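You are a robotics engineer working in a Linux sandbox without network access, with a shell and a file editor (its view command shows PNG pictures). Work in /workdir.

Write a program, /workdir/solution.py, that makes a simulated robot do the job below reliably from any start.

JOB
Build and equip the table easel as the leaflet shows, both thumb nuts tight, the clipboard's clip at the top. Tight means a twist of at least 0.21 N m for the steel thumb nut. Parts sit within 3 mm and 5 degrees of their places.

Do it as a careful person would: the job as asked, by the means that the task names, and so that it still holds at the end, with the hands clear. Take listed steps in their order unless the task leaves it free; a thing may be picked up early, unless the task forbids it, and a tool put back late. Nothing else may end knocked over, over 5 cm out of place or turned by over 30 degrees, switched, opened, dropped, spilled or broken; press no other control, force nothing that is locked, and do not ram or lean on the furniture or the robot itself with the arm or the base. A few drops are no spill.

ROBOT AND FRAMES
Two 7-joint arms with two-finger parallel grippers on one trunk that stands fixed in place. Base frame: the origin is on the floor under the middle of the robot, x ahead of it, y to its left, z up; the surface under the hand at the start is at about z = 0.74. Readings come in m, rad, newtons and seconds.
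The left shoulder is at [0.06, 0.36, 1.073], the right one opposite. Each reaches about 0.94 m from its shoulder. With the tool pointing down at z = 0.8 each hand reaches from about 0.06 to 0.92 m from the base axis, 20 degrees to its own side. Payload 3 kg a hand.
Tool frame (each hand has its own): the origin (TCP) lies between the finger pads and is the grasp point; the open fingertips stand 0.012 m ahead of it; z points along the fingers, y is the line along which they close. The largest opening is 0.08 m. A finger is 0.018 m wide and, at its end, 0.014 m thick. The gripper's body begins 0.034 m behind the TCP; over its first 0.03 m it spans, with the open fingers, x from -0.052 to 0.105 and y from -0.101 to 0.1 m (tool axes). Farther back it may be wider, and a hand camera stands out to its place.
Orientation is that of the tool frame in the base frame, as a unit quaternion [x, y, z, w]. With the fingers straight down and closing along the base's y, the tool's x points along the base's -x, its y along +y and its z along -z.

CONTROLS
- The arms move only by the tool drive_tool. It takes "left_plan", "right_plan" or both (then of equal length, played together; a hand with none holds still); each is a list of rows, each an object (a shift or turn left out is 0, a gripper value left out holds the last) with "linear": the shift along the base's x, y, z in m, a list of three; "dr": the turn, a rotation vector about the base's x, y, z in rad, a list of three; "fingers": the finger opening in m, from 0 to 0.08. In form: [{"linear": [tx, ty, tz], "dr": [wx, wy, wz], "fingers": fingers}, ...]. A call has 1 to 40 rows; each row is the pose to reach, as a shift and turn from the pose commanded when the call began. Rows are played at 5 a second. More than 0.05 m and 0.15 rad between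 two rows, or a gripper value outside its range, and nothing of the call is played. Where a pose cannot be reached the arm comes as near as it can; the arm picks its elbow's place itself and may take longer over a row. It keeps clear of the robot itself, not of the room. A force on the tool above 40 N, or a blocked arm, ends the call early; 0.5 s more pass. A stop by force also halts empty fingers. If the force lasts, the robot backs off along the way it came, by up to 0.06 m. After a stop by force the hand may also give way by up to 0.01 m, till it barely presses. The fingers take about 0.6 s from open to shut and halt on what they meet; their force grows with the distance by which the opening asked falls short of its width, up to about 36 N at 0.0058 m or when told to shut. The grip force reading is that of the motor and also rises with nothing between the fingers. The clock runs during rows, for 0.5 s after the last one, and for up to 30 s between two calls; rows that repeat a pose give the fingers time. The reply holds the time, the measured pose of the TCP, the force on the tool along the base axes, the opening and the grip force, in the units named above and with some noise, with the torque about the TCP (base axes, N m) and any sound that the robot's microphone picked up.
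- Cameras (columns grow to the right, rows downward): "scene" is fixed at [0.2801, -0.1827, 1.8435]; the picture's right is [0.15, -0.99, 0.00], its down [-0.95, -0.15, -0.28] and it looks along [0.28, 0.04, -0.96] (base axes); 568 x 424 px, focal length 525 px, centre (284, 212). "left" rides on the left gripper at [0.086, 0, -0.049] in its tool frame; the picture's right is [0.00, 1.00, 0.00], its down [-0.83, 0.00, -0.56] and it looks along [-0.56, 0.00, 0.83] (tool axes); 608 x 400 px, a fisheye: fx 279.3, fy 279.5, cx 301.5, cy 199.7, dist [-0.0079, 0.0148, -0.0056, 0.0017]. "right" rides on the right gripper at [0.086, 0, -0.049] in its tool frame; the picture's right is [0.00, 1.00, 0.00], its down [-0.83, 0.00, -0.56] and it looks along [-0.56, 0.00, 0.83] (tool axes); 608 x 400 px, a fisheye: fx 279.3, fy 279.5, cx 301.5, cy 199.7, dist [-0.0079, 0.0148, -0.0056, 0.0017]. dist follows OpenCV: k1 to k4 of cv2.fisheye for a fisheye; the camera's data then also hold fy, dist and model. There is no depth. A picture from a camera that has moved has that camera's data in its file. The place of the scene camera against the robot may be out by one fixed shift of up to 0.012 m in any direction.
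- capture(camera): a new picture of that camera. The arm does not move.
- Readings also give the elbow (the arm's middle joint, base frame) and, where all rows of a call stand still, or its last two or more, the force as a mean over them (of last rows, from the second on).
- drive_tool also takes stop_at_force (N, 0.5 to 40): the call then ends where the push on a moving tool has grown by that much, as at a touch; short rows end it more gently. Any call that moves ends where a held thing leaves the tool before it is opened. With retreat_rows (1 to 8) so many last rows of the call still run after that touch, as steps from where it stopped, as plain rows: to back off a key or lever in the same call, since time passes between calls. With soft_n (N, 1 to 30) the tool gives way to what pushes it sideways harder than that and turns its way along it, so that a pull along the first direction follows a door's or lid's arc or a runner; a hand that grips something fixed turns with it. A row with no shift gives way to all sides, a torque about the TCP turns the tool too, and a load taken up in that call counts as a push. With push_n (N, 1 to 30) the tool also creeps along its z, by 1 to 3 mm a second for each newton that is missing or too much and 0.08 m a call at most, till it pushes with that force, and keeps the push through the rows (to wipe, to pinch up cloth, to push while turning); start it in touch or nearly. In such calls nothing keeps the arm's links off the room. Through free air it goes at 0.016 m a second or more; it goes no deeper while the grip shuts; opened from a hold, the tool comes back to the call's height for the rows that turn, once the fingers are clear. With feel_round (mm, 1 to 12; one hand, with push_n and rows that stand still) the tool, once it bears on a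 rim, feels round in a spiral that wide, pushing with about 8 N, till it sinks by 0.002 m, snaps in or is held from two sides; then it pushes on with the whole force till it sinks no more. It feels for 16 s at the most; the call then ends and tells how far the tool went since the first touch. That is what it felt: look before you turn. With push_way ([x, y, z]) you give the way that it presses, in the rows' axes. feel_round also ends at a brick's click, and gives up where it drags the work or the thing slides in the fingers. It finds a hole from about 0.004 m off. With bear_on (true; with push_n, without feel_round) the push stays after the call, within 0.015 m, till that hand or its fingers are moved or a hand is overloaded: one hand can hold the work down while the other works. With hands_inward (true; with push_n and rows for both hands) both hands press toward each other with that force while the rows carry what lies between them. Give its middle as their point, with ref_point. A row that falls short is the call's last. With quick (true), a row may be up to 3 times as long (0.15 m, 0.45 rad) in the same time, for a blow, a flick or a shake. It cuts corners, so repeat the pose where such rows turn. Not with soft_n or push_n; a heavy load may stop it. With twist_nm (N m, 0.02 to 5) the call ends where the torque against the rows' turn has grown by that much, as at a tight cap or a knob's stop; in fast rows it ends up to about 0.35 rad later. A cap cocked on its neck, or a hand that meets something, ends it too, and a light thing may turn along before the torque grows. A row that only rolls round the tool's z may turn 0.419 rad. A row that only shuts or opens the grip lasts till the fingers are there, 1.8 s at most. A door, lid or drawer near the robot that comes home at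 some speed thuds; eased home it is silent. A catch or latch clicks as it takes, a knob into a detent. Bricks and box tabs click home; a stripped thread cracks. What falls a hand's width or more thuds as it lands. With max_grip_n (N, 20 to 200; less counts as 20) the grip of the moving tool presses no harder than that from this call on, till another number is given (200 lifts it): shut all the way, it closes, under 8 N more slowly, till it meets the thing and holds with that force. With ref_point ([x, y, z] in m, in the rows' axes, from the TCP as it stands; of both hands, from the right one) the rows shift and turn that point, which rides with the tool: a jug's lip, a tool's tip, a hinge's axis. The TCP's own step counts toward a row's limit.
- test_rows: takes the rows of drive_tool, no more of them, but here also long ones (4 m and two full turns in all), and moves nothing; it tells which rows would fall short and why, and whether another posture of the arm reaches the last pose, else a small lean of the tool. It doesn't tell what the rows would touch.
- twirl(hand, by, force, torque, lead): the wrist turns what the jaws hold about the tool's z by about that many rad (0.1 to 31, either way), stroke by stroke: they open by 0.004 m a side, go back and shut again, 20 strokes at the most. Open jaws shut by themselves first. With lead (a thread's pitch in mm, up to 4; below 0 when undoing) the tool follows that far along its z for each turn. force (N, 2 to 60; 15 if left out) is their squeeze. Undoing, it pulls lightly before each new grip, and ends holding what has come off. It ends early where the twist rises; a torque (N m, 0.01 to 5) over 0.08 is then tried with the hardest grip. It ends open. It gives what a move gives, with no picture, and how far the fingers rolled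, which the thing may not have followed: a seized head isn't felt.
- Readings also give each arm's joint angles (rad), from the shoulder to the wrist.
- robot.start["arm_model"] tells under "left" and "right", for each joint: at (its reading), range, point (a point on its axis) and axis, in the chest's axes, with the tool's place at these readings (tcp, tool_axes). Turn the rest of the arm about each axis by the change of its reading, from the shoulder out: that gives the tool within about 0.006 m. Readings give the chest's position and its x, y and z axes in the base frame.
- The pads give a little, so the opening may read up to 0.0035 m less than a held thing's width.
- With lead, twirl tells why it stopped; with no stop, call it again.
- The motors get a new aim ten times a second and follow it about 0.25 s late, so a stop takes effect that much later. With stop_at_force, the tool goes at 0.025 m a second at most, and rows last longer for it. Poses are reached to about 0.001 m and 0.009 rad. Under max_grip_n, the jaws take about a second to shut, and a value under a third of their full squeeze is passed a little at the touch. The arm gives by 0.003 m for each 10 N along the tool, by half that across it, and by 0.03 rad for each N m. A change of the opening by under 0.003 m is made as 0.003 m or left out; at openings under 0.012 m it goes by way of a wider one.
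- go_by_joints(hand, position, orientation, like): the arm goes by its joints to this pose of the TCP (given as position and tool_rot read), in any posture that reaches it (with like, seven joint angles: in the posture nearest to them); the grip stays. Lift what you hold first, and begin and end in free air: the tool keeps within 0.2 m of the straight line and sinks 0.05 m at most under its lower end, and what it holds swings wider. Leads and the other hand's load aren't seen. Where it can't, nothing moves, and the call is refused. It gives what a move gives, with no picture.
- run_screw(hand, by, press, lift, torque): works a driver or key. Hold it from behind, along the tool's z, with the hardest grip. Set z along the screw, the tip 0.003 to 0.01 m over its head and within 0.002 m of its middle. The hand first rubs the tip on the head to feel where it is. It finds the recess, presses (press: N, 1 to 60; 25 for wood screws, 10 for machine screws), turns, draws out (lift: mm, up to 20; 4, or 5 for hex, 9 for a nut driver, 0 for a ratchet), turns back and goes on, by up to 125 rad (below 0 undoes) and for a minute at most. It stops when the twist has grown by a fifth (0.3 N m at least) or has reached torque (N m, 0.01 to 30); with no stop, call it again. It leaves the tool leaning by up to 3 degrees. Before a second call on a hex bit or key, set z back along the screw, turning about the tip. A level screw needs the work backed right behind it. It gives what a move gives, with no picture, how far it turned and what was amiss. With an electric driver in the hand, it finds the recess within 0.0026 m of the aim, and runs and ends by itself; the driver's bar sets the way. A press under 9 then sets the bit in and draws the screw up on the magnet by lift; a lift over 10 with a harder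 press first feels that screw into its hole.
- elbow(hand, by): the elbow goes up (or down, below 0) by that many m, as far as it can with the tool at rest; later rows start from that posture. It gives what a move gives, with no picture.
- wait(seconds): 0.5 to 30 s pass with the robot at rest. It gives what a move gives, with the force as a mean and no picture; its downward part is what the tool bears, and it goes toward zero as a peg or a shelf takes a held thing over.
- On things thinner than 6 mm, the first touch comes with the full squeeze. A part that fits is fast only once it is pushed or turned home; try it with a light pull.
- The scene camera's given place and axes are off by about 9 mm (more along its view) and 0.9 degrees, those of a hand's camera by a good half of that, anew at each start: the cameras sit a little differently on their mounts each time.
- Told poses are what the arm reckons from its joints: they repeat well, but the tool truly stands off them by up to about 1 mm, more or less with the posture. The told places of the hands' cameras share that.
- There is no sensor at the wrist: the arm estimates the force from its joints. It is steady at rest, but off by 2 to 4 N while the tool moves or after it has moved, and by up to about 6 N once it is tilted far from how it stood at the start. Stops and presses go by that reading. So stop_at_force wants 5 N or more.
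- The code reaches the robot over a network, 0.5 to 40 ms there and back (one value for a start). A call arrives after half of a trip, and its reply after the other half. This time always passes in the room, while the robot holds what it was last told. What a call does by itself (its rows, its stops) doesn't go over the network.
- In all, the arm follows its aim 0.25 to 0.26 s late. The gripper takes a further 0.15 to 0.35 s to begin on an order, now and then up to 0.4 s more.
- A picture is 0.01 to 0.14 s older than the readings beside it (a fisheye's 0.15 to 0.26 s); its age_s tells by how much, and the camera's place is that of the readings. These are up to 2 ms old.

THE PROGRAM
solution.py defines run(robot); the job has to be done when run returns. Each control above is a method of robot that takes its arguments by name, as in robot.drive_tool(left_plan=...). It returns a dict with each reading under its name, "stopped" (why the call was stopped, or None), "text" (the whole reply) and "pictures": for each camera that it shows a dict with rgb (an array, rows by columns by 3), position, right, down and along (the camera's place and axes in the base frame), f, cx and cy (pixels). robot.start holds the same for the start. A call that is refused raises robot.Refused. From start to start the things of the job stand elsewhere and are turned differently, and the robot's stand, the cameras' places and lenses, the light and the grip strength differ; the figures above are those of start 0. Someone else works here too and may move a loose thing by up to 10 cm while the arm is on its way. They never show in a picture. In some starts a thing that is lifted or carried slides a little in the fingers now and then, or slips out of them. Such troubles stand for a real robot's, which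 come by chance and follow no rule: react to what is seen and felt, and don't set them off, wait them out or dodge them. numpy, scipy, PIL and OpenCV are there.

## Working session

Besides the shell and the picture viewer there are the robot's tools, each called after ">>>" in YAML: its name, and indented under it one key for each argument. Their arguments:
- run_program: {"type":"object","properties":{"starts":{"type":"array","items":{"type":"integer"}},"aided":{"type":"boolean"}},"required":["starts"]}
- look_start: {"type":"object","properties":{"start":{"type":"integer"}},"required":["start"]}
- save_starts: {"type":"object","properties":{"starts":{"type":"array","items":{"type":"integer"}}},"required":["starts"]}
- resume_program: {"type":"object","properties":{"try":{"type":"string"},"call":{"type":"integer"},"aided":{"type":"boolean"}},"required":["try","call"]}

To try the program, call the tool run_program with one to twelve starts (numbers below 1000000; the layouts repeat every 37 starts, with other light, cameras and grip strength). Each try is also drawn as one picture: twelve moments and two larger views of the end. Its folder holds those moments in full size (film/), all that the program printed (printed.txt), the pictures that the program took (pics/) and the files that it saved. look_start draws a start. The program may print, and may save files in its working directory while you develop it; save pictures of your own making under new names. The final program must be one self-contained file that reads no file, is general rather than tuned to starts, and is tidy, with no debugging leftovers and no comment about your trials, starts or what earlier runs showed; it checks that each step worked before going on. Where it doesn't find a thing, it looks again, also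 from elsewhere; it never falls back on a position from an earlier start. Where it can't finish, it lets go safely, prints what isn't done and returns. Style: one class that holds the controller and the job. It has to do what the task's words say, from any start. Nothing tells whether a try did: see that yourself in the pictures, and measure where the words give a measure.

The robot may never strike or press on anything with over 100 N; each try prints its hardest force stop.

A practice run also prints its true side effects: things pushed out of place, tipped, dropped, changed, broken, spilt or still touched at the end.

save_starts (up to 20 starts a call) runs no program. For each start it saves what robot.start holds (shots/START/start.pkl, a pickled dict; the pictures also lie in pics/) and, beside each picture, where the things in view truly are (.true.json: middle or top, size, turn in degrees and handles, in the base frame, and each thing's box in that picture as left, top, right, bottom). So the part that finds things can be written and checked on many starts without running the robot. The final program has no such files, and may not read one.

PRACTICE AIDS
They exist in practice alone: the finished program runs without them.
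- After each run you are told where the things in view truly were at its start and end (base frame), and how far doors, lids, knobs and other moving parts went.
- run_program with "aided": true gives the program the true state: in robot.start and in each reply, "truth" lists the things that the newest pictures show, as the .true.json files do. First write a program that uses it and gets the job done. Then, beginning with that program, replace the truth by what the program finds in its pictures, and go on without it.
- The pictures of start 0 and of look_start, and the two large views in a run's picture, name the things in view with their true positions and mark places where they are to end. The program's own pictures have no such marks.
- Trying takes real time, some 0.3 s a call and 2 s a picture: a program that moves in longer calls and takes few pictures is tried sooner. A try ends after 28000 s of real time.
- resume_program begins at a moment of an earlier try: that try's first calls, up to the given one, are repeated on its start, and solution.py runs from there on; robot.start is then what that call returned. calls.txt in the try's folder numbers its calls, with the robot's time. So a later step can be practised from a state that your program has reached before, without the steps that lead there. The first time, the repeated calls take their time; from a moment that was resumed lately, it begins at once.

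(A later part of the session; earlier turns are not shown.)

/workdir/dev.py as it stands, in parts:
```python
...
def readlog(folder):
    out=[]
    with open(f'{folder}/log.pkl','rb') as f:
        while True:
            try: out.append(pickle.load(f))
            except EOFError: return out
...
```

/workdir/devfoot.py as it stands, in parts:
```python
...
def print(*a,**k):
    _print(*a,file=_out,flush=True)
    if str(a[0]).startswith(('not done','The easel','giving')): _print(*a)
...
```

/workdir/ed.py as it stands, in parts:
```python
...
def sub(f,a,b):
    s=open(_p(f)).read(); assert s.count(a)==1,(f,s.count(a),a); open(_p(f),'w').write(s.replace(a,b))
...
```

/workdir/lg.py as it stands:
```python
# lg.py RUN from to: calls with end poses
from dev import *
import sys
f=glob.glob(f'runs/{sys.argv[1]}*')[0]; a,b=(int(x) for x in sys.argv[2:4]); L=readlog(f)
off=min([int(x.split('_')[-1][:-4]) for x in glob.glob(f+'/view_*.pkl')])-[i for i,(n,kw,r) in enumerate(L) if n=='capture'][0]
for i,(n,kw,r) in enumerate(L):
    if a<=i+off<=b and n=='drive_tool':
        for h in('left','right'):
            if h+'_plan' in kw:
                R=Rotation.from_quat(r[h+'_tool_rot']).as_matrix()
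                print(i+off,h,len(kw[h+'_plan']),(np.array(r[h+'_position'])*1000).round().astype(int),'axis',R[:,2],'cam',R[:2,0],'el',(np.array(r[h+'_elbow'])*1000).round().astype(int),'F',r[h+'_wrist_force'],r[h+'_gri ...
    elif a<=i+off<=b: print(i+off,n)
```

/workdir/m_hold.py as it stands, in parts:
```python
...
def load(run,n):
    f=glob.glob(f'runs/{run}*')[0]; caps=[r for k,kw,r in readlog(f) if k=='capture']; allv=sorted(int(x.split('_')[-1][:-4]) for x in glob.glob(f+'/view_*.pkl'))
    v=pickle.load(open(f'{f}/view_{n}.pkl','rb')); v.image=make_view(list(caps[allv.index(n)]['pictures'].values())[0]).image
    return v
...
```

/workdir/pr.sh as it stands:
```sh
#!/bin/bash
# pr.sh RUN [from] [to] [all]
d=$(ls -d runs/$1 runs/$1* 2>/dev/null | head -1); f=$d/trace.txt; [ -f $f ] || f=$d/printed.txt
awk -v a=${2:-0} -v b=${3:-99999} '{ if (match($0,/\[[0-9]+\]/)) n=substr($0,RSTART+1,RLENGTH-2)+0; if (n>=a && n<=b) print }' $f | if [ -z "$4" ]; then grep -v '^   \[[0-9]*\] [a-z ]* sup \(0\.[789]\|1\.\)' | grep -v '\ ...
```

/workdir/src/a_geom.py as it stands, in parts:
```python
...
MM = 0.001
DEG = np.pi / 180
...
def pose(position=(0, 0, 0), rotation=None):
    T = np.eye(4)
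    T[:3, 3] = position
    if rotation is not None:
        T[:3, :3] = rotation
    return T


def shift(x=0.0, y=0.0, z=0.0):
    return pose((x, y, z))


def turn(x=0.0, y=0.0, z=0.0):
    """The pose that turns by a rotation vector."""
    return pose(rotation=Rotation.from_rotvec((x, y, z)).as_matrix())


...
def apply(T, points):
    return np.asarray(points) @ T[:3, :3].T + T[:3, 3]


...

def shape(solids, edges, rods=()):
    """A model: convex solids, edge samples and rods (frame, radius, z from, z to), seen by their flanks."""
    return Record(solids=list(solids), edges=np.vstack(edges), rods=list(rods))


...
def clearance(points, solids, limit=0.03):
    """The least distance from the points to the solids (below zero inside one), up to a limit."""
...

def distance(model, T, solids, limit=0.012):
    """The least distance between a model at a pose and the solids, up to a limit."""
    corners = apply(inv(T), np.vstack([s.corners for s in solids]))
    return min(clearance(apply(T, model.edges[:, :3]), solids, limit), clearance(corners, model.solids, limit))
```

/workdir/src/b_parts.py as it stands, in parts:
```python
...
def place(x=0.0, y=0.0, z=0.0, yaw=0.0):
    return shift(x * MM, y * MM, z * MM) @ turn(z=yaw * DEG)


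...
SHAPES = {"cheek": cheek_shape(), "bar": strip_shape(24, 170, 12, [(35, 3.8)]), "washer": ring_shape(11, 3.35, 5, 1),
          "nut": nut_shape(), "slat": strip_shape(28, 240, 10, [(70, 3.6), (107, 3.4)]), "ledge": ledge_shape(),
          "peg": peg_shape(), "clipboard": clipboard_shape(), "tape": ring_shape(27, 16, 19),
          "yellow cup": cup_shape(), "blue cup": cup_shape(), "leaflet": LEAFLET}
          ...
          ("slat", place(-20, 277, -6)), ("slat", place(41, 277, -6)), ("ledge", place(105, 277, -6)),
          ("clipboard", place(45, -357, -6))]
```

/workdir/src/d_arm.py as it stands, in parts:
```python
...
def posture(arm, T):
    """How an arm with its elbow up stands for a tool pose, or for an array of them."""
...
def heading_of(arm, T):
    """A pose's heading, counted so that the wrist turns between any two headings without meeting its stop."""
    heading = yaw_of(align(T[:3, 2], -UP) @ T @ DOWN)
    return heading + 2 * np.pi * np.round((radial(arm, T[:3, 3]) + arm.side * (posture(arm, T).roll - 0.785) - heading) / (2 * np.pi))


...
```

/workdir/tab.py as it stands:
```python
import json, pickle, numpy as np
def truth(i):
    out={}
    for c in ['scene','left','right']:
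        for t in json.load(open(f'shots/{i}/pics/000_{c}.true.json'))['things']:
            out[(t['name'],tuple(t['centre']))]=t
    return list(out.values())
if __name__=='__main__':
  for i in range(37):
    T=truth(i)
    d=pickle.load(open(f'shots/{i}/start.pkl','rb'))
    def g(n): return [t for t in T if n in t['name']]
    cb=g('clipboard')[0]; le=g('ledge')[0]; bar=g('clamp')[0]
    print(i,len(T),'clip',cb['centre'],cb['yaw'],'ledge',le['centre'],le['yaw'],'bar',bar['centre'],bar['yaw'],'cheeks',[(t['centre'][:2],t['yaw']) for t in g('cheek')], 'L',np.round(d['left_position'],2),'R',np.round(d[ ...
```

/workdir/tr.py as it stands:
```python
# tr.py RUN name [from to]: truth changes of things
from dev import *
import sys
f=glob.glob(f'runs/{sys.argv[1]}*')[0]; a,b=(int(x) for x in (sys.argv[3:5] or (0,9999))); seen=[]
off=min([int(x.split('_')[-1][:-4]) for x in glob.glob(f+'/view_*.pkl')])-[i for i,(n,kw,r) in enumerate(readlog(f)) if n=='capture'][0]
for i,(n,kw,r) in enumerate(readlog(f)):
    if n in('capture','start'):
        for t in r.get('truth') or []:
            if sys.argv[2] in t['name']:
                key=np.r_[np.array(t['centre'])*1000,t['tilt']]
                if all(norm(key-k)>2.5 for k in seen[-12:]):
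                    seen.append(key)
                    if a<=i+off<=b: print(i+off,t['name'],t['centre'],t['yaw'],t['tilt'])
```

View /workdir/v/m1.png

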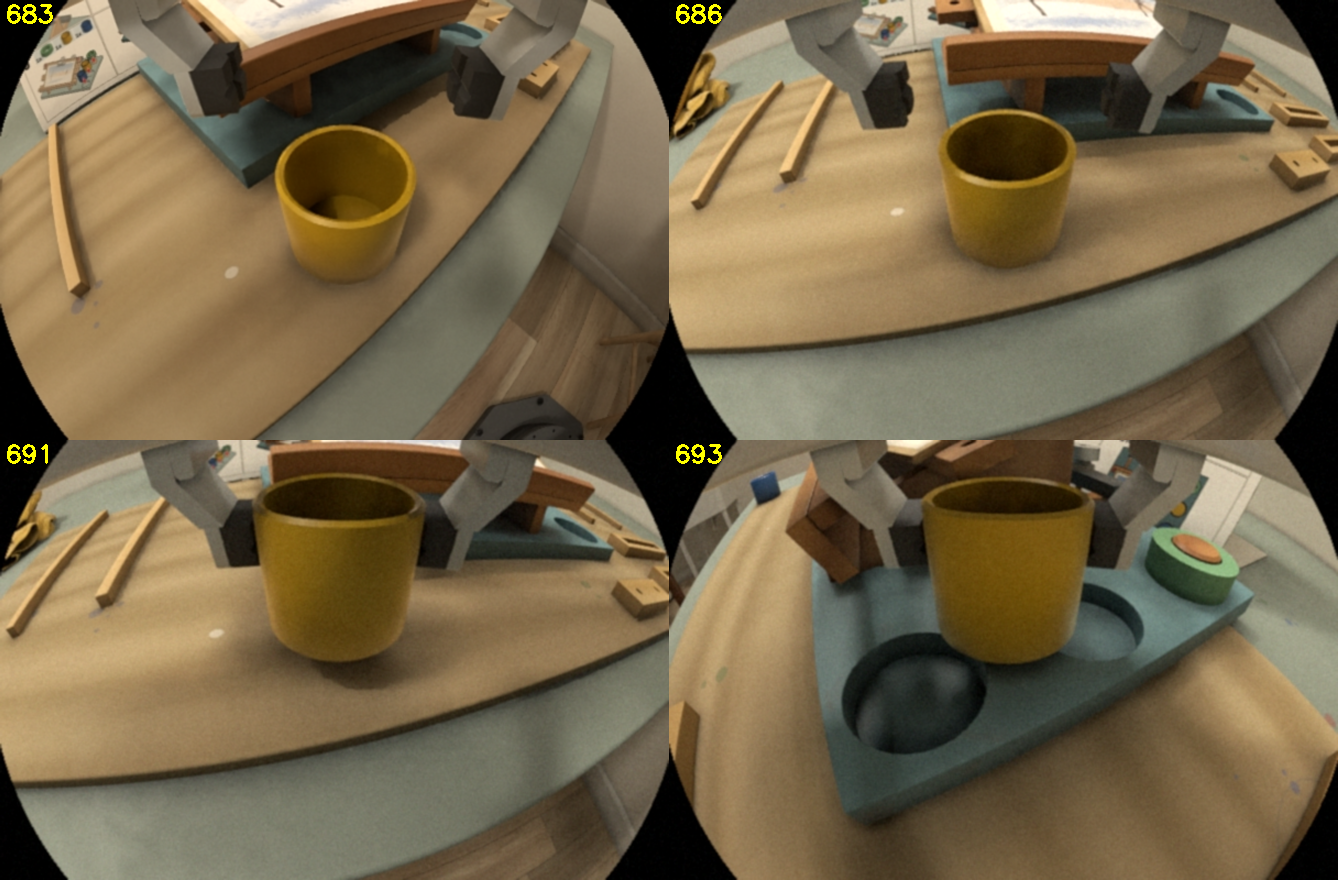

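```bash
cd /workdir; cat > rows.py <<'E'
# rows.py RUN n : the rows of a call with posture estimates
from dev import *
import sys
f=glob.glob(f'runs/{sys.argv[1]}*')[0]; N=int(sys.argv[2]); L=readlog(f)
off=min([int(x.split('_')[-1][:-4]) for x in glob.glob(f+'/view_*.pkl')])-[i for i,(n,kw,r) in enumerate(L) if n=='capture'][0]
st=L[0][2]; i=N-off; n,kw,r=L[i]; h='left' if 'left_plan' in kw else 'right'; prev=next(x[2] for x in L[:i][::-1] if h+'_position' in x[2])
arm=Record(name=h,side=1 if h=='left' else -1,shoulder=np.array([0.06,0.36*(1 if h=='left' else -1),1.073]),load=None)
T0=pose(prev[h+'_position'],Rotation.from_quat(prev[h+'_tool_rot']).as_matrix())
print('joints',prev[h+'_joint angles'],'->',r[h+'_joint angles'],'dt',r['time_s']-prev['time_s'])
for row in kw[h+'_plan'][::int(sys.argv[3]) if len(sys.argv)>3 else 1]:
    T=turn(*row['dr'])@T0; T[:3,3]=T0[:3,3]+row['linear']; p=posture(arm,T)
    print((T[:3,3]*1000).round(),'ax',T[:3,2],'head %.0f str %.3f roll %.2f bend %.2f swiv %.2f'%(heading_of(arm,T)/DEG,p.stretch,p.roll,p.bend,p.swivel))
print(r['text'][:900])
E
python rows.py 026_start6 692 2
```

```text
joints [0.726, 0.887, 0.026, 1.445, -0.201, 0.752, 1.147] -> [0.019, 0.935, 0.339, 1.415, -0.257, 0.733, -0.648] dt 12.900000000000091
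[615. 114. 804.] ax [ 0.13 -0.03 -0.99] head -11 str 0.631 roll 1.82 bend 0.72 swiv 0.17
[626.  98. 819.] ax [ 0.13 -0.02 -0.99] head -6 str 0.624 roll 1.70 bend 0.71 swiv 0.15
[635.  82. 834.] ax [ 0.13 -0.01 -0.99] head -2 str 0.619 roll 1.59 bend 0.71 swiv 0.14
[647.  63. 842.] ax [ 0.14  0.   -0.99] head 3 str 0.614 roll 1.45 bend 0.70 swiv 0.12
[659.  43. 845.] ax [ 0.14  0.02 -0.99] head 9 str 0.611 roll 1.30 bend 0.68 swiv 0.10
[671.  25. 848.] ax [ 0.13  0.03 -0.99] head 14 str 0.609 roll 1.17 bend 0.67 swiv 0.08
[681.   8. 848.] ax [ 0.13  0.04 -0.99] head 18 str 0.608 roll 1.04 bend 0.67 swiv 0.05
[692. -10. 854.] ax [ 0.13  0.05 -0.99] head 23 str 0.608 roll 0.91 bend 0.67 swiv 0.03
[702. -26. 855.] ax [ 0.12  0.06 -0.99] head 28 str 0.608 roll 0.78 bend 0.67 swiv 0.00
[711. -41. 873.] ax [ 0.12  0.07 -0.99] head 32 str 0.609 roll 0.67 bend 0.70 swiv 0.02
[722. -58. 876.] ax [ 0.11  0.08 -0.99] head 37 str 0.612 roll 0.54 bend 0.72 swiv 0.04
[731. -73. 884.] ax [ 0.11  0.09 -0.99] head 41 str 0.615 roll 0.43 bend 0.74 swiv 0.06
[742. -91. 884.] ax [ 0.1   0.1  -0.99] head 46 str 0.620 roll 0.29 bend 0.76 swiv 0.08
[ 754. -110.  884.] ax [ 0.09  0.1  -0.99] head 51 str 0.625 roll 0.16 bend 0.78 swiv 0.10
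[ 765. -128.  884.] ax [ 0.08  0.11 -0.99] head 56 str 0.632 roll 0.03 bend 0.81 swiv 0.11
[ 773. -141.  862.] ax [ 0.07  0.12 -0.99] head 60 str 0.637 roll -0.06 bend 0.80 swiv 0.13
[ 773. -141.  833.] ax [ 0.07  0.12 -0.99] head 60 str 0.638 roll -0.07 bend 0.76 swiv 0.13
[ 773. -141.  815.] ax [ 0.07  0.12 -0.99] head 60 str 0.640 roll -0.07 bend 0.73 swiv 0.14
[ 773. -141.  809.] ax [ 0.07  0.12 -0.99] head 60 str 0.641 roll -0.07 bend 0.72 swiv 0.14
[ 773. -141.  809.] ax [ 0.07  0.12 -0.99] head 60 str 0.641 roll -0.07 bend 0.72 swiv 0.14
time_s: 1415.5
left_position: [0.4398, 0.5199, 1.0007]
left_tool_rot: [0.001, 1.0, -0.002, 0.002]
left_wrist_force: [-0.4, -0.2, 0.3]
left_mean force: [-0.35, -0.18, 0.25]
left_moment: [0.08, -0.03, -0.17]
left_gripper_width: 0.065
left_finger_force: 0.1
left_joint angles: [0.052, -0.347, -0.454, 2.602, -0.19, 0.862, -0.255]
left_elbow: [0.0239, 0.398, 1.3949]
right_position: [0.7729, -0.1412, 0.8089]
right_tool_rot: [-0.497, 0.865, 0.033, 0.064]
right_wrist_force: [0.5, -0.6, 2.2]
right_mean force: [0.62, -0.97, 2.21]
right_moment: [0.04, 0.05, -0.09]
right_gripper_width: 0.0495
right_finger_force: 19.2
right_joint angles: [0.019, 0.935, 0.339, 1.415, -0.257, 0.733, -0.648]
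right_elbow: [0.36, -0.3271, 1.198]
right joints allow a turn about the tool's z of: [3.142, -3.316]
chest position: [0.0, -0.0, 1.073]
chest axes: [[1.0, 0.0, 0.0], [0.0, 1.0, 0.0], [0.0, 0.0, 1.0]]
```

```bash
cd /workdir; cat ed.py; cat > /tmp/e.py <<'E'
from ed import *
sub('a_geom','''def shape(solids, edges, rods=()):''','''def skin_of(solids, pitch=8 * MM):
    """Points spread over the solids' surfaces."""
    points = []
    for s in solids:
        pairs = {pair for face in ConvexHull(s.corners).simplices for pair in itertools.combinations(sorted(face), 2)}
        for a, b in (s.corners[list(pair)] for pair in pairs):
            points += list(np.linspace(a, b, int(norm(b - a) / pitch) + 2))
    return np.unique(np.round(points, 4), axis=0)


def shape(solids, edges, rods=()):''')
sub('a_geom','''def distance(model, T, solids, limit=0.012):
    """The least distance between a model at a pose and the solids, up to a limit."""
    corners = apply(inv(T), np.vstack([s.corners for s in solids]))
    return min(clearance(apply(T, model.edges[:, :3]), solids, limit), clearance(corners, model.solids, limit))''','')
sub('b_parts','''           ("clipboard", place(45, -357, -6))]'''[1:],'''          ("clipboard", place(45, -357, -6))]
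SKINS = {kind: skin_of(model.solids) for kind, model in SHAPES.items()}


def distance(kind, T, solids, limit=0.012):
    """The least distance between a part at a pose and the solids, up to a limit."""
    corners = apply(inv(T), np.vstack([s.corners for s in solids]))
    return min(clearance(apply(T, SKINS[kind]), solids, limit), clearance(corners, SHAPES[kind].solids, limit))''')
E
python /tmp/e.py 2>&1 || PYTHONPATH=. python /tmp/e.py; grep -n "distance(" src/*.py dry.py fake.py
```

```text
def _p(f): return '/workdir/src/'+f+('' if f.endswith('.py') else '.py')
def sub(f,a,b):
    s=open(_p(f)).read(); assert s.count(a)==1,(f,s.count(a),a); open(_p(f),'w').write(s.replace(a,b))
def swap(f,start,end,new):
    s=open(_p(f)).read(); a=s.index(start); b=s.index(end,a+1) if end else len(s)
    open(_p(f),'w').write(s[:a]+new+s[b:])
src/b_parts.py:113:def distance(kind, T, solids, limit=0.012):
src/e_control.py:83:        return min(room, distance(SHAPES[arm.load.kind], T @ arm.load.in_hand, solids, limit)) if arm.load else room
src/g_arrange.py:15:            return [(T, 0.03) for T in racks if distance(model, shift(z=2 * MM) @ T, self.solids(thing)) > 0.2 * MM]
src/g_arrange.py:92:            if any(distance(model, T @ thing.T, solids) < 0.3 * MM for T in stages[1:]):
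```

```bash
cd /workdir; ./pr.sh 026_start20 440 500; python tr.py 026_start20 peg 0 900; python tr.py 026_start20 blue 0 900
```

```text
== [448] t=996 cpu=103 ledge TRUE d=[ 0.9 -0.4 -0.5] tilt 20 vs 20
 [466] step [-0.83 -0.15 9.57 0.19 -0.05 0. ] [-2.4 -2.5 2.2]
 [468] step [-0.25 0.41 8.42 -0.16 -0.18 0.23] [-3.6 -1.3 2.1]
 [470] step [ 0.84 -0.14 7.17 0.12 0.45 -0.01] [-3.7 0.3 1.9]
 [472] step [-0.04 -0.11 5.69 -0.23 -0.27 0.24] [-4.9 -1.3 2. ]
 [474] step [-0.42 -0.06 4.62 0.12 -0.04 -0.41] [-3.9 -2.6 2.5]
== [479] t=1042 cpu=110 left peg TRUE d=[ 0.3 1.1 -2.2] tilt 20 vs 20
 [481] peg sup 0.16 n 7 d [0.8 0.69 0.04 0.01 0. 0. ] 
trouble: the peg isn't where it was
 [481] recover
 [488] found peg [-155.05 -183.42 -8.17 0.07 90.19 -0.07] 0.82 82 TRUE d=[ 0.2 -0.1 -0.4] tilt 90 vs 90
== [488] t=1058 cpu=113 found
trouble: the right peg is out of reach wherever the plate stands
 [488] recover
trouble: the right peg is out of reach wherever the plate stands
 [489] recover
trouble: the right peg is out of reach wherever the plate stands
 [490] recover
trouble: the right peg is out of reach wherever the plate stands
 [491] recover
trouble: the right peg is out of reach wherever the plate stands
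 [492] recover
trouble: the right peg is out of reach wherever the plate stands
 [493] recover
trouble: the right peg is out of reach wherever the plate stands
giving up: a step failed too often
 [494] recover
 [496] recover
not done: right peg, clipboard, tape, yellow cup, blue cup
0 red stop peg [0.519, -0.31, 0.768] -52.0 4
0 red stop peg [0.691, -0.359, 0.763] 167.0 0
92 red stop peg [0.534, -0.31, 0.756] -90.0 90
456 red stop peg [0.691, -0.359, 0.781] 167.0 0
458 red stop peg [0.704, -0.021, 0.869] 165.0 20
460 red stop peg [0.704, -0.019, 0.867] 165.0 20
466 red stop peg [0.704, -0.02, 0.863] 165.0 20
470 red stop peg [0.707, -0.02, 0.861] 165.0 20
476 red stop peg [0.708, -0.02, 0.855] 165.0 20
0 blue water cup [0.542, 0.245, 0.772] -9.0 0
41 blue water cup [0.505, 0.23, 0.772] -10.0 0
```

```bash
cd /workdir; python - <<'E'
from ed import *
sub('e_control','distance(SHAPES[arm.load.kind], T','distance(arm.load.kind, T')
sub('g_arrange','distance(model, shift(z=2 * MM) @ T','distance(thing.kind, shift(z=2 * MM) @ T')
sub('g_arrange','distance(model, T @ thing.T, solids)','distance(thing.kind, T @ thing.T, solids)')
E
./pr.sh 026_start20 0 110 | cut -c1-130; python lg.py 026_start20 30 92 | grep -v capture | cut -c1-130
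```

```text
 [28] found washer [-194.37 113.79 -15.8 0.11 -0.04 0.02] 0.98 94 TRUE d=[-0. 1.1 -0.5] tilt 0 vs 0
 [28] found tape [-160.31 187.09 -15.71 0.27 -0.19 0.02] 0.95 182 TRUE d=[ 0. 0.4 -0.4] tilt 0 vs 0
 [28] found nut [-193.01 -78.83 -15.65 0.07 0.01 0.02] 0.9 175 TRUE d=[ 0.3 0.5 -0.8] tilt 0 vs 0
 [28] found peg [-155.85 -183.02 -10.74 -0.21 1.06 0.02] 0.91 124 TRUE d=[ 0.7 0.4 -0.9] tilt 4 vs 1
 [28] found yellow cup [-146.58 264.19 -15.96 0.55 0.15 0.02] 0.88 318 TRUE d=[-0.1 0.3 -1.2] tilt 0 vs 1
 [32] found peg [ 16.07 -231.75 -15.22 0.06 -0.1 0.02] 0.88 87 TRUE d=[ 0.3 0.5 -0.4] tilt 0 vs 0
 [32] found nut [-170.04 -7.63 -15.73 0.12 -0.01 0.02] 0.88 57 TRUE d=[ 0.3 0.7 -0.9] tilt 0 vs 0
 [37] found washer [ 65.71 267.93 -15.47 0.01 -0.02 0.02] 0.95 62 TRUE d=[ 0.1 0.2 -0.2] tilt 0 vs 0
 [39] closer blue cup sup 0.50 n 121 d [ 0. 0. -0. 0. 0. -0.] 
 [43] closer blue cup sup 0.28 n 34 d [ 0. -0. 0. 0. -0. -0.] 
 [67] found blue cup [-170.81 357.56 -16.15 0.04 0.05 0.02] 0.94 226 TRUE d=[-0.4 0.9 -1.3] tilt 0 vs 0
== [67] t=145 cpu=32 found
 [83] drive_tool stopped: stopped in row 2 (right hand): it sank and bears again, or is held from two sides
 [83] felt [-3.05 -0.04 -1.07 0.45 0.07 0.11] 396]
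the right tool went since the first touch: [-0.0017, -0.0007, -0.0097]
chest position: [0.0, 0.0, 1.0728]
chest axes: [[1.0, 0.0, 0.0], [0.0, 1.0, 0.0], [0.0, 0.0, 1.0]]
stopped in row 2 (right hand): it sank and bears again, or is held from two sides
 [91] drive_tool stopped: stopped in row 2 (right hand): it sank and bears again, or is held from two sides
 [91] felt [-0.18 0.12 -0.67 0.45 0.22 -0.54] ]
the right tool went since the first touch: [0.0003, -0.0008, -0.0101]
chest position: [-0.0001, 0.0, 1.0728]
chest axes: [[1.0, 0.0, 0.0], [0.0, 1.0, 0.0], [0.0, 0.0, 1.0]]
stopped in row 2 (right hand): it sank and bears again, or is held from two sides
== [95] t=197 cpu=38 left cheek TRUE d=[ 0.1 0.6 -1.3] tilt 0 vs 0
31 right 16 [ 674 -351  829] axis [ 0.  0. -1.] cam [-0.87  0.5 ] el [ 295 -337 1299] F [-1.5, -0.2, 1.9] 0.08  
33 right 15 [ 439 -520 1000] axis [-0.01  0.   -1.  ] cam [-1.  0.] el [  30 -387 1397] F [-0.1, 0.1, 0.4] 0.08  
34 left 20 [726 168 818] axis [-0.  0. -1.] cam [-0.5   0.86] el [ 342  335 1235] F [0.7, 0.5, 1.4] 0.08  
36 left 16 [728 134 823] axis [-0.18 -0.1  -0.98] cam [-0.85 -0.49] el [ 348  293 1212] F [-0.1, -0.6, 0.9] 0.08  
38 left 10 [528 240 841] axis [-0.18 -0.1  -0.98] cam [-0.84 -0.49] el [ 228  337 1352] F [0.3, -1.0, 1.1] 0.08  
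40 left 20 [542 264 840] axis [-0.    0.21 -0.98] cam [0.   0.98] el [ 228  345 1353] F [0.5, 0.5, 0.0] 0.08  
42 left 4 [542 262 842] axis [-0.    0.21 -0.98] cam [0.   0.98] el [ 226  344 1354] F [-0.9, 1.0, -0.3] 0.08  
44 left 11 [795 392 889] axis [ 0.    0.01 -1.  ] cam [-0.  1.] el [ 340  407 1235] F [0.2, 0.2, 0.9] 0.08  
46 left 9 [556 492 888] axis [ 0. -0. -1.] cam [0. 1.] el [ 192  416 1367] F [1.5, -0.9, 0.8] 0.08  
48 left 13 [775 151 908] axis [-0. -0. -1.] cam [-0.  1.] el [ 344  321 1229] F [0.2, 0.5, 0.3] 0.08  
50 left 9 [646 -28 905] axis [ 0.  0. -1.] cam [0. 1.] el [ 304  262 1267] F [-0.7, 0.4, 0.7] 0.08  
52 left 8 [466  72 888] axis [ 0.  0. -1.] cam [0. 1.] el [ 183  308 1371] F [0.4, 0.1, 0.3] 0.08  
54 left 8 [ 465 -128  888] axis [-0. -0. -1.] cam [-0.01  1.  ] el [ 250  232 1306] F [-0.6, 0.4, 0.9] 0.08  
56 left 24 [ 440  520 1000] axis [-0.  0. -1.] cam [-1.  0.] el [  43  354 1399] F [-0.9, -0.6, 0.9] 0.08  
57 right 13 [ 717 -329  889] axis [ 0. -0. -1.] cam [-1. -0.] el [ 293 -329 1300] F [-1.4, -0.1, 1.9] 0.08  
59 right 16 [ 468 -649  889] axis [ 0. -0. -1.] cam [-1. -0.] el [ 179 -420 1371] F [1.4, 0.8, 2.2] 0.08  
61 right 8 [ 647 -609  888] axis [-0.    0.01 -1.  ] cam [-1.  0.] el [ 277 -418 1310] F [-0.8, 0.6, 1.0] 0.08  
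63 right 27 [497 213 840] axis [ 0.01 -0.   -1.  ] cam [-0.5  -0.87] el [ 254 -149 1229] F [-1.4, -0.2, 1.1] 0.08  
65 right 26 [ 440 -520 1000] axis [ 0.  0. -1.] cam [-1. -0.] el [  27 -393 1396] F [-1.7, 0.9, 0.2] 0.08  
66 left 15 [492 238 845] axis [-0.18  0.1  -0.98] cam [-0.85  0.49] el [ 209  340 1363] F [-1.0, 0.9, 0.6] 0.08  
68 left 15 [ 439  520 1000] axis [ 0.01  0.01 -1.  ] cam [-1.    0.01] el [  42  351 1399] F [1.1, -1.2, 0.0] 0.08  
69 right 20 [ 590 -483  853] axis [-0.01 -0.01 -1.  ] cam [-0. -1.] el [ 249 -356 1339] F [-1.4, 2.0, 2.2] 0.0285  
71 right 2 [ 590 -483  845] axis [ 0. -0. -1.] cam [-0. -1.] el [ 253 -356 1336] F [0.4, -0.4, 1.7] 0.0285  
72 right 8 [ 590 -482  817] axis [ 0. -0. -1.] cam [ 0.01 -1.  ] el [ 271 -356 1323] F [0.4, -0.4, 1.8] 0.0285  
73 right 3 [ 590 -482  817] axis [-0.    0.01 -1.  ] cam [ 0.01 -1.  ] el [ 271 -358 1323] F [-0.8, -0.3, 1.9] 0.0117  
74 right 7 [ 590 -482  836] axis [-0.    0.01 -1.  ] cam [ 0.01 -1.  ] el [ 259 -358 1332] F [-0.9, -0.2, 0.1] 0.0117  
76 right 40 [686 -57 835] axis [-0. -0. -1.] cam [ 1. -0.] el [ 309 -245 1250] F [-3.0, 1.2, 1.1] 0.0117  
77 right 2 [685 -57 836] axis [-0. -0. -1.] cam [ 1.   -0.01] el [ 309 -245 1250] F [-2.5, 0.1, 0.9] 0.0117  
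79 right 4 [685 -57 834] axis [-0. -0. -1.] cam [1.   0.01] el [ 310 -245 1249] F [-1.8, -0.4, 1.8] 0.0117  
81 right 13 [684 -57 827] axis [ 0. -0. -1.] cam [1. 0.] el [ 310 -244 1247] F [-1.5, -1.7, 2.0] 0.0117 stopped in row 7 (right ha
82 right 9 [684 -56 827] axis [-0.01  0.   -1.  ] cam [1. 0.] el [ 311 -245 1247] F [-2.4, -1.5, 2.2] 0.0117 stopped in row 4 (rig
83 right 2 [682 -57 817] axis [-0.01  0.01 -1.  ] cam [1. 0.] el [ 314 -245 1243] F [-1.5, 0.7, 1.1] 0.0117 stopped in row 2 (righ
85 right 8 [683 -57 835] axis [-0.01  0.01 -1.  ] cam [1. 0.] el [ 309 -248 1252] F [-1.8, -2.0, 0.3] 0.0117  
87 right 4 [685 -57 833] axis [-0.01  0.01 -1.  ] cam [1. 0.] el [ 311 -248 1249] F [-2.5, 0.3, 1.1] 0.0117  
89 right 13 [684 -57 828] axis [-0.01 -0.   -1.  ] cam [ 1.   -0.01] el [ 312 -245 1247] F [-1.6, -1.2, 2.6] 0.0117 stopped in row
90 right 10 [685 -57 828] axis [-0.01  0.   -1.  ] cam [ 1. -0.] el [ 312 -246 1246] F [-2.7, -0.2, 3.3] 0.0117 stopped in row 4 (
91 right 2 [685 -57 817] axis [-0.01  0.01 -1.  ] cam [ 1.   -0.01] el [ 317 -247 1241] F [-2.2, -0.9, 3.0] 0.0117 stopped in row 
```

```bash
cd /workdir; ./pr.sh 026_start16 0 2000 | grep -n "==\|trouble\|shelve\|drag\|way" | cut -c1-150 | grep -v "^[0-9]*: \[ *[-0-9]*\. " | head -70
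```

```text
17:== [110] t=278 cpu=71 found
18:== [128] t=312 cpu=76 left cheek TRUE d=[ 0.5 0.3 -0.7] tilt 0 vs 0
25:== [144] t=346 cpu=80 right cheek TRUE d=[ 1.2 0.8 -0.7] tilt 0 vs 0
26: [144] way 13 [-50. -40. 0. 0. 0. 30.]
27: [144] shelve washer right [-72.81 9.53 -0.11 0.03 -0.27 -0.11] [ 0. 0. 13.2 0. 0. 150. ] [[ 1. 0. -0. 0.65]
31: [158] shelve peg right [-115.33 -236.33 -16. 0. 0. 0. ] [ 0. 0. 25.9 -3.14 11.72 29.89] [[ 1. -0. 0. 0.61]
35: [172] shelve nut left [-94.19 -23.75 -0.23 0.03 -0.27 -0.11] [ 0. 0. 18.8 0. 0. -75. ] [[ 1. 0. -0. 0.63]
48:== [211] t=455 cpu=95 slid
50:== [228] t=497 cpu=102 clamp bar TRUE d=[0.4 0.9 0.5] tilt 0 vs 0
56:== [246] t=530 cpu=107 left washer TRUE d=[-1.4 0.4 0.8] tilt 0 vs 0
61:== [263] t=557 cpu=111 right washer TRUE d=[-0.2 0.2 0.9] tilt 0 vs 0
79:== [381] t=831 cpu=120 left nut TRUE d=[-0.1 0.1 -0. ] tilt 0 vs 0
81:trouble: the nut isn't where it was
84:== [390] t=853 cpu=125 found
93:== [509] t=1123 cpu=133 right nut TRUE d=[ 0.1 0.8 -0.1] tilt 0 vs 0
94: [509] way 13 [0. 0. 0. 0. 0. 0.]
104:== [535] t=1167 cpu=137 slid
105: [535] way 2 [0. 0. 0. 0. 0. 0.]
110:== [550] t=1192 cpu=140 slid
111:== [565] t=1225 cpu=146 middle slat TRUE d=[ 1.1 -0.4 0. ] tilt 20 vs 20
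112:== [581] t=1253 cpu=150 top slat TRUE d=[ 1.4 -0.2 0.7] tilt 20 vs 20
113:== [597] t=1284 cpu=156 ledge TRUE d=[ 1.6 -0.5 0.1] tilt 20 vs 20
129:== [628] t=1332 cpu=162 left peg TRUE d=[-0.3 1.1 -0.6] tilt 20 vs 20
130: [628] shelve peg left [-19.32 293.67 -9.33 69.31 69.27 -69.31] [ 8.98 -0. 13.59 142.8 -0. 109.58] [[-0. 1. -0. 0.71]
135:== [649] t=1388 cpu=176 found
141:trouble: the top slat isn't seen in its place
143: [664] shelve peg right [-153.44 -54.24 -9.33 -100.82 41.8 100.82] [ 9.89 -0.11 27.02 68.68 -0.45 166.31] [[-0. -0.71 -0.71 0.57]
149:== [679] t=1470 cpu=197 found
150: [679] way 4 [15. 0. 0. 0. 0. 0.]
156:== [692] t=1488 cpu=201 slid
192:trouble: the top slat isn't seen in its place
194: [767] shelve peg right [-153.44 -54.24 -9.33 -100.82 41.8 100.82] [ 7.82 -0.11 25.36 79.9 -0.3 161.15] [[-0. -0.71 -0.71 0.57]
201:trouble: the top slat doesn't sit in its place
206:== [798] t=1668 cpu=243 found
209:trouble: the peg isn't where it was
212:== [825] t=1714 cpu=248 found
223:trouble: the peg has turned in the fingers
226: [854] shelve peg right [-177.33 -80.32 -9.33 0.03 90. -0.03] [ 24.76 0.38 4.68 111.02 0.01 141.48] [[ 0. 0. 1. 0.55]
232:== [868] t=1790 cpu=262 found
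233: [868] shelve peg left [-189.44 -114.24 -9.33 -100.82 41.8 100.82] [ 7. -0. 16. 127.28 -0. 127.28] [[-0. -0.71 -0.71 0.54]
240:== [912] t=1892 cpu=288 found
258:trouble: the top slat isn't seen in its place
261:trouble: there is no place for the peg
263:trouble: there is no place for the peg
266:trouble: there is no place for the peg
268:trouble: there is no place for the peg
270:trouble: there is no place for the peg
272:trouble: there is no place for the peg
276: [968] shelve peg right [-199.34 -298.33 -9.33 -69.26 69.3 69.26] [ 6.88 -0.2 19.83 150.02 -0.31 98.48] [[ 0. -1. 0. 0.53]
```

```bash
cd /workdir; ./pr.sh 026_start16 597 800 all | grep -v "^ \[ *[-0-9]*\. " | cut -c1-150 | head -120; python tr.py 026_start16 peg 0 800; python tr.py 026_start16 slat 581 800
```

```text
 [597] easel sup 0.78 n 502 d [ 0.43 0.14 0.1 0.1 -0.25 0.05] 
 [597] ledge sup 0.90 n 163 d [-0.17 0.33 0.63 0.18 0.41 0.32] 
 [597] sits [-0.17 0.33 0.63 0.18 0.41 0.32]
== [597] t=1284 cpu=156 ledge TRUE d=[ 1.6 -0.5 0.1] tilt 20 vs 20
 [600] peg sup 0.92 n 45 d [-0.34 0.42 0.41 0.15 -0.39 0. ] 
 [605] load sup 0.87 n 24 d [-0.58 -0.01 -0.06 0.02 -0. -0.01] 
 [607] easel sup 0.69 n 381 d [-1.18 0.01 0.25 0.22 0.03 -0.18] 
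 [607] slat sup 0.69 n 62 d [-0.37 0.96 -0.01 -0.24 0.01 0.41] 
 [607] load sup 0.88 n 24 d [ 0.07 -0. -0.02 -0. 0.01 0. ] 
 [607] error [ 0.92 -0.51 2.23 0.13 -0.14 0. ]
 [609] easel sup 0.70 n 378 d [ 0.22 0.26 -0.02 0.04 0.01 0.02] 
 [609] slat sup 0.68 n 59 d [-0.11 0.15 0. -0.06 0.01 0.09] 
 [609] load sup 0.87 n 23 d [ 0.06 0.02 -0.02 0.02 -0.01 -0.01] 
 [609] error [ 0.36 -0.49 0.11 -0.02 0.23 0. ]
 [611] easel sup 0.66 n 358 d [ 0. -0.11 0.27 -0.02 0.12 0.02] 
 [611] slat sup 0.68 n 59 d [-0.16 0.06 0.01 -0.02 -0.01 0. ] 
 [611] load sup 0.91 n 25 d [ 0.01 -0. -0.02 0.02 -0. -0.01] 
 [611] error [ 0.38 -0.48 0.14 -0.03 0.09 0. ]
 [613] easel sup 0.69 n 376 d [ 0.09 0.21 -0.34 0.02 -0.06 -0.02] 
 [613] slat sup 0.70 n 62 d [ 0.05 -0. 0.05 -0.02 0.02 0.03] 
 [613] load sup 0.88 n 24 d [ 0.03 0.02 -0.02 0.01 -0.01 -0. ] 
 [613] error [ 0.25 0.34 0.45 -0.33 -0.48 -0. ]
 [615] tip sup 0.75 n 55 d [-0.24 -0.19 -0. 0.01 -0.04 0.03] 
 [615] step [-0.05 -0.57 9.2 -0.02 0.15 -0.09] [-0.4 2.3 0.1]
 [617] tip sup 0.69 n 51 d [-0.41 0.01 -0. -0.01 -0.02 0.03] 
 [617] step [-0.71 0.12 8.12 -0.02 0.15 -0.09] [-0.3 2.4 -0.2]
 [619] tip sup 0.68 n 50 d [-0.41 -0.14 -0.03 -0.04 -0.02 0.11] 
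 [619] step [-0.32 0.12 7.13 -0.02 0.15 -0.09] [ 0.5 1.5 -0.7]
 [621] tip sup 0.81 n 59 d [ 0.16 -0.23 -0.02 -0.14 -0.05 -0.17] 
 [621] step [ 0.86 -0.22 5.9 0.29 -0.37 0.25] [-0.3 2.2 -1.8]
 [623] tip sup 0.80 n 61 d [ 0.03 -0.36 -0.06 -0.11 -0.02 -0.08] 
 [623] step [-0.02 0.38 5.03 -0.18 0.12 -0.06] [ 0. 1.4 -1.3]
 [625] easel sup 0.69 n 308 d [-0.06 -0.32 0.55 -0.14 0.09 0.03] 
 [625] slat sup 0.67 n 42 d [-0.3 0.06 -0.08 0.01 -0.03 -0.01] 
 [625] load sup 0.85 n 14 d [ 0.03 0. 0.01 -0.01 -0.02 0. ] 
 [625] seated [-0.06 0.22 0.37 0. 0.11 -0. ]
 [628] easel sup 0.74 n 424 d [ 0.07 0.05 -0.2 0.08 0. -0.07] 
 [628] peg sup 0.78 n 29 d [-0.16 0.07 0.23 -0.12 0.07 0. ] 
 [628] sits [-0.16 0.07 0.23 -0.12 0.07 0. ]
== [628] t=1332 cpu=162 left peg TRUE d=[-0.3 1.1 -0.6] tilt 20 vs 20
 [628] shelve peg left [-19.32 293.67 -9.33 69.31 69.27 -69.31] [ 8.98 -0. 13.59 142.8 -0. 109.58] [[-0. 1. -0. 0.71]
 [631] peg sup 0.94 n 34 d [ 1.34 -0.07 0.06 -0.06 0.49 0. ] 
 [636] load sup 0.90 n 18 d [ 0.6 0.01 0.02 -0.01 -0.07 -0.06] 
 [639] load sup 0.90 n 18 d [ 0.1 -0.01 0. 0.02 -0.06 0.06] 
 [647] closer peg sup 0.98 n 45 d [ 0. 0. 0. -0. 0. -0.] 
 [647] closer peg sup 0.86 n 83 d [-0. 0. -0. 0. 0. 0.] 
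 [649] found peg [-19.86 292.22 -8.41 68.06 71.02 -71.22] 0.86 83 TRUE d=[0.5 0.6 0. ] tilt 90 vs 90
== [649] t=1388 cpu=176 found
 [652] peg sup 0.70 n 33 d [-1.65 0.5 0.52 0.05 -0.01 0. ] 
 [657] load sup 0.59 n 20 d [-0.1 0.09 -0.01 -0.14 -0.02 0.11] 
 [660] easel sup 0.62 n 719 d [ 0.05 0.19 -0.25 0.06 0.18 0.1 ] 
 [660] slat sup 0.64 n 108 d [-0.47 0.11 0.33 0.16 -0.03 -0.28] 
 [660] load sup 0.73 n 25 d [ 0.26 -0.08 -0.01 0.03 0.02 0.05] 
 [660] error [ 1.08 -0.1 2.84 0.17 -0.27 0. ]
 [662] easel sup 0.67 n 766 d [ 0.15 -0.2 -0.01 -0.04 -0.07 0.02] 
 [662] slat sup 0.53 n 92 d [ 0.21 -0.59 0.46 -0.08 -0.07 0.17] 
trouble: the top slat isn't seen in its place
 [662] recover
 [664] load sup 0.71 n 24 d [ 0.07 -0.04 -0.02 0.04 -0.02 -0.01] 
 [664] shelve peg right [-153.44 -54.24 -9.33 -100.82 41.8 100.82] [ 9.89 -0.11 27.02 68.68 -0.45 166.31] [[-0. -0.71 -0.71 0.57]
 [666] load sup 0.83 n 30 d [-1.42 -0.03 1.5 0.04 -5.47 -0.03] 
 [670] recover
 [673] easel sup 0.75 n 964 d [ 0.36 0.14 -0.29 0.04 0.1 0.02] 
 [673] slat sup 0.79 n 135 d [-0.03 0.39 -0.78 0.48 0.34 -0.27] 
 [673] sits [-1.24 1.75 -0.18 0.3 0.3 0.19]
 [677] closer peg sup 0.77 n 39 d [-0. 0. 0. -0. 0. -0.] 
 [677] closer peg sup 0.84 n 84 d [ 0. 0. 0. -0. -0. -0.] 
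 [679] found peg [-152.27 -57.14 -7.88 -101.8 42.98 99.08] 0.84 84 TRUE d=[0.5 0.2 0.2] tilt 90 vs 92
== [679] t=1470 cpu=197 found
 [679] way 4 [15. 0. 0. 0. 0. 0.]
 [679] handle right [ 9.34 -70.07 54.83 -0.34 -9.8 -0.15] 0.053
 [681] easel sup 0.68 n 478 d [-0.66 0.19 0.25 -0.26 -0.16 0.19] 
 [685] easel sup 0.71 n 257 d [ 0.29 0.4 -0.65 0.02 0.2 -0.15] 
 [685] plate [-0.34 0.48 0.08 -0.09 0.23 0.22] 0.0118 [-3.4 1.4 1.1] [ 0.01 -0.05 0.11]
 [687] easel sup 0.72 n 260 d [-0.5 -0.48 -0.32 -0.18 0.08 0.47] 
 [687] plate [12.16 -0.52 0.24 -0.14 0.2 1.49] 0.0118 [-6.9 2.8 -0.7] [-0.03 -0.65 0.46]
 [689] easel sup 0.75 n 263 d [-1.25 0.07 0.24 0.03 0.32 0.84] 
 [689] plate [14.79 0.41 -0.03 -0.19 0.09 0.82] 0.012 [-3.9 1.9 -1.6] [-0.02 -0.42 0.56]
 [692] easel sup 0.70 n 486 d [-0.28 0.24 0.56 0.06 -0.24 0.03] 
== [692] t=1488 cpu=201 slid
 [692] recover
 [696] peg sup 0.72 n 36 d [-1.13 0.57 0.2 0.51 0.04 0. ] 
 [701] load sup 0.75 n 24 d [-0.32 0.02 -0.09 0.13 -1.38 -0.18] 
 [703] easel sup 0.63 n 498 d [ 0.6 -0.39 -0.08 0.09 0.29 -0.2 ] 
 [703] slat sup 0.86 n 76 d [-0.47 0.62 0.61 -0.05 0.04 0.23] 
 [703] load sup 0.78 n 25 d [-0.04 0.03 -0.01 -0.03 0. 0.01] 
 [703] error [ 0.02 -0.85 2.79 0.01 -0.27 0. ]
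 [705] easel sup 0.66 n 574 d [-0.21 -0.13 0.32 0.02 -0.08 0.17] 
 [705] slat sup 0.88 n 76 d [-0.4 0.47 0.17 0.02 0.03 0.11] 
 [705] load sup 0.75 n 24 d [ 0.02 0. -0. -0.01 0. 0.02] 
 [705] error [ 0.12 0.11 0.08 -0. 0.37 0. ]
 [707] tip sup 0.85 n 71 d [-0.47 -0.27 -0.09 0.02 -0.09 -0.07] 
 [707] step [ 0.4 -0.45 9.22 -0.06 -0.26 -0.4 ] [0.4 0.9 0.6]
 [709] tip sup 0.90 n 75 d [-0.29 0.02 -0.01 -0.02 -0.11 -0.02] 
 [709] step [ 0.23 0.45 8.33 0.01 -0.17 0.03] [0.3 1.5 1.5]
 [711] tip sup 0.81 n 77 d [-0.3 0.02 0.04 0.71 0.17 -0.06] 
 [711] step [-0.29 0.14 7.61 -0.08 0.36 -0.13] [-0.2 1.7 1.8]
 [713] tip sup 0.74 n 74 d [-0.28 -0.04 0.05 3.68 0.13 -0.12] 
 [713] step [-0.37 -0.3 6.13 0.01 -0.04 0.13] [-0.3 1.1 1.9]
 [715] easel sup 0.68 n 587 d [-0.23 0.11 -0.09 -0. 0.09 -0.02] 
 [715] slat sup 0.90 n 76 d [-0.13 0.23 -0.07 -0.04 -0.03 0.04] 
 [715] load sup 0.81 n 26 d [ 0.92 0.01 -0.73 -0.01 -0.14 0. ] 
 [715] error [ 1.16 0.25 -1.29 0.09 0.06 -0. ]
 [717] easel sup 0.63 n 696 d [-0.02 0.12 0.09 0.1 0.03 -0.01] 
 [717] slat sup 0.93 n 82 d [-0.22 -0.02 0.11 0.03 0.13 0.16] 
 [717] load sup 0.81 n 26 d [-0. -0.01 -0. 0.01 0.01 -0.02] 
 [717] error [ 0.16 -0.3 0.19 0.09 -0.04 0. ]
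 [719] tip sup 0.85 n 73 d [ 0.05 0.08 0.15 -0.11 -0.07 -0.07] 
 [719] step [-0.23 0.17 9.61 0.09 -0.04 0. ] [ 1.1 0. -0.5]
 [721] tip sup 0.88 n 75 d [-0.06 -0.03 0.09 -0.11 -0.12 -0.1 ] 
 [721] step [ 0.56 -0.09 8.38 0.09 -0.04 0. ] [ 0.6 -0.2 0.1]
 [723] tip sup 0.86 n 73 d [-0.04 -0.11 0.04 -0.04 -0.1 -0.01] 
 [723] step [ 0.54 -0.51 7.34 0.09 -0.04 0. ] [ 0.5 -0.2 -0.4]
 [725] tip sup 0.89 n 75 d [-0.23 0.13 0.06 -0.13 -0.04 -0.14] 
 [725] step [-0.67 -0.08 6.09 -0.32 -0.15 0.03] [ 0.2 -1.6 -1.5]
 [727] tip sup 0.90 n 76 d [-0.2 0.25 0.12 -0.11 -0.11 0.01] 
 [727] step [-0.4 0.49 4.68 0.13 0.27 -0.14] [-0.5 -0.3 -0.6]
 [729] easel sup 0.67 n 515 d [ 0.18 -0.16 -0.39 -0.17 -0.17 0.01] 
 [729] slat sup 0.94 n 82 d [ 0.07 0.25 0.21 -0.02 -0.08 -0.06] 
 [729] load sup 0.75 n 6 d [ 1.51 -0.03 -2.4 0.01 15.57 -0. ] 
0 red stop peg [0.628, -0.299, 0.763] 135.0 0
0 red stop peg [0.584, -0.247, 0.756] -91.0 90
165 red stop peg [0.628, -0.299, 0.781] 135.0 0
167 red stop peg [0.609, -0.313, 0.78] 135.0 3
172 red stop peg [0.609, -0.313, 0.763] 135.0 0
605 red stop peg [0.609, -0.314, 0.782] 135.0 0
607 red stop peg [0.753, 0.029, 0.87] 148.0 20
609 red stop peg [0.753, 0.03, 0.867] 148.0 20
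615 red stop peg [0.754, 0.03, 0.863] 148.0 20
621 red stop peg [0.756, 0.03, 0.86] 149.0 20
625 red stop peg [0.757, 0.03, 0.855] 148.0 20
636 red stop peg [0.583, -0.247, 0.773] -91.0 90
639 red stop peg [0.706, 0.201, 0.771] 179.0 90
645 red stop peg [0.705, 0.201, 0.756] -180.0 90
657 red stop peg [0.705, 0.202, 0.774] 180.0 90
660 red stop peg [0.754, -0.185, 0.87] 2.0 20
662 red stop peg [0.754, -0.185, 0.867] 3.0 20
666 red stop peg [0.562, -0.121, 0.773] 45.0 90
673 red stop peg [0.563, -0.124, 0.756] 45.0 90
687 red stop peg [0.766, 0.03, 0.855] 150.0 20
689 red stop peg [0.77, 0.031, 0.855] 149.0 20
701 red stop peg [0.564, -0.123, 0.774] 45.0 90
703 red stop peg [0.769, -0.185, 0.869] 5.0 20
707 red stop peg [0.772, -0.185, 0.863] 5.0 20
713 red stop peg [0.768, 0.03, 0.861] 149.0 20
713 red stop peg [0.772, -0.184, 0.86] 6.0 20
715 red stop peg [0.771, -0.184, 0.866] 6.0 20
729 red stop peg [0.774, -0.183, 0.855] 6.0 20
731 red stop peg [0.771, -0.187, 0.872] 7.0 18
733 red stop peg [0.768, -0.182, 0.868] 6.0 20
759 red stop peg [0.77, -0.181, 0.863] 7.0 20
763 red stop peg [0.762, 0.029, 0.865] 151.0 20
769 red stop peg [0.562, -0.122, 0.771] 45.0 90
776 red stop peg [0.562, -0.121, 0.756] 45.0 90
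782 red stop peg [0.762, 0.029, 0.862] 151.0 20
687 easel slat [0.711, -0.078, 0.823] -89.0 20
687 easel slat [0.773, -0.076, 0.845] -89.0 20
689 easel slat [0.714, -0.077, 0.823] -89.0 20
689 easel slat [0.776, -0.076, 0.845] -89.0 20
713 easel slat [0.775, -0.076, 0.848] -88.0 20
763 easel slat [0.773, -0.077, 0.85] -87.0 20
```

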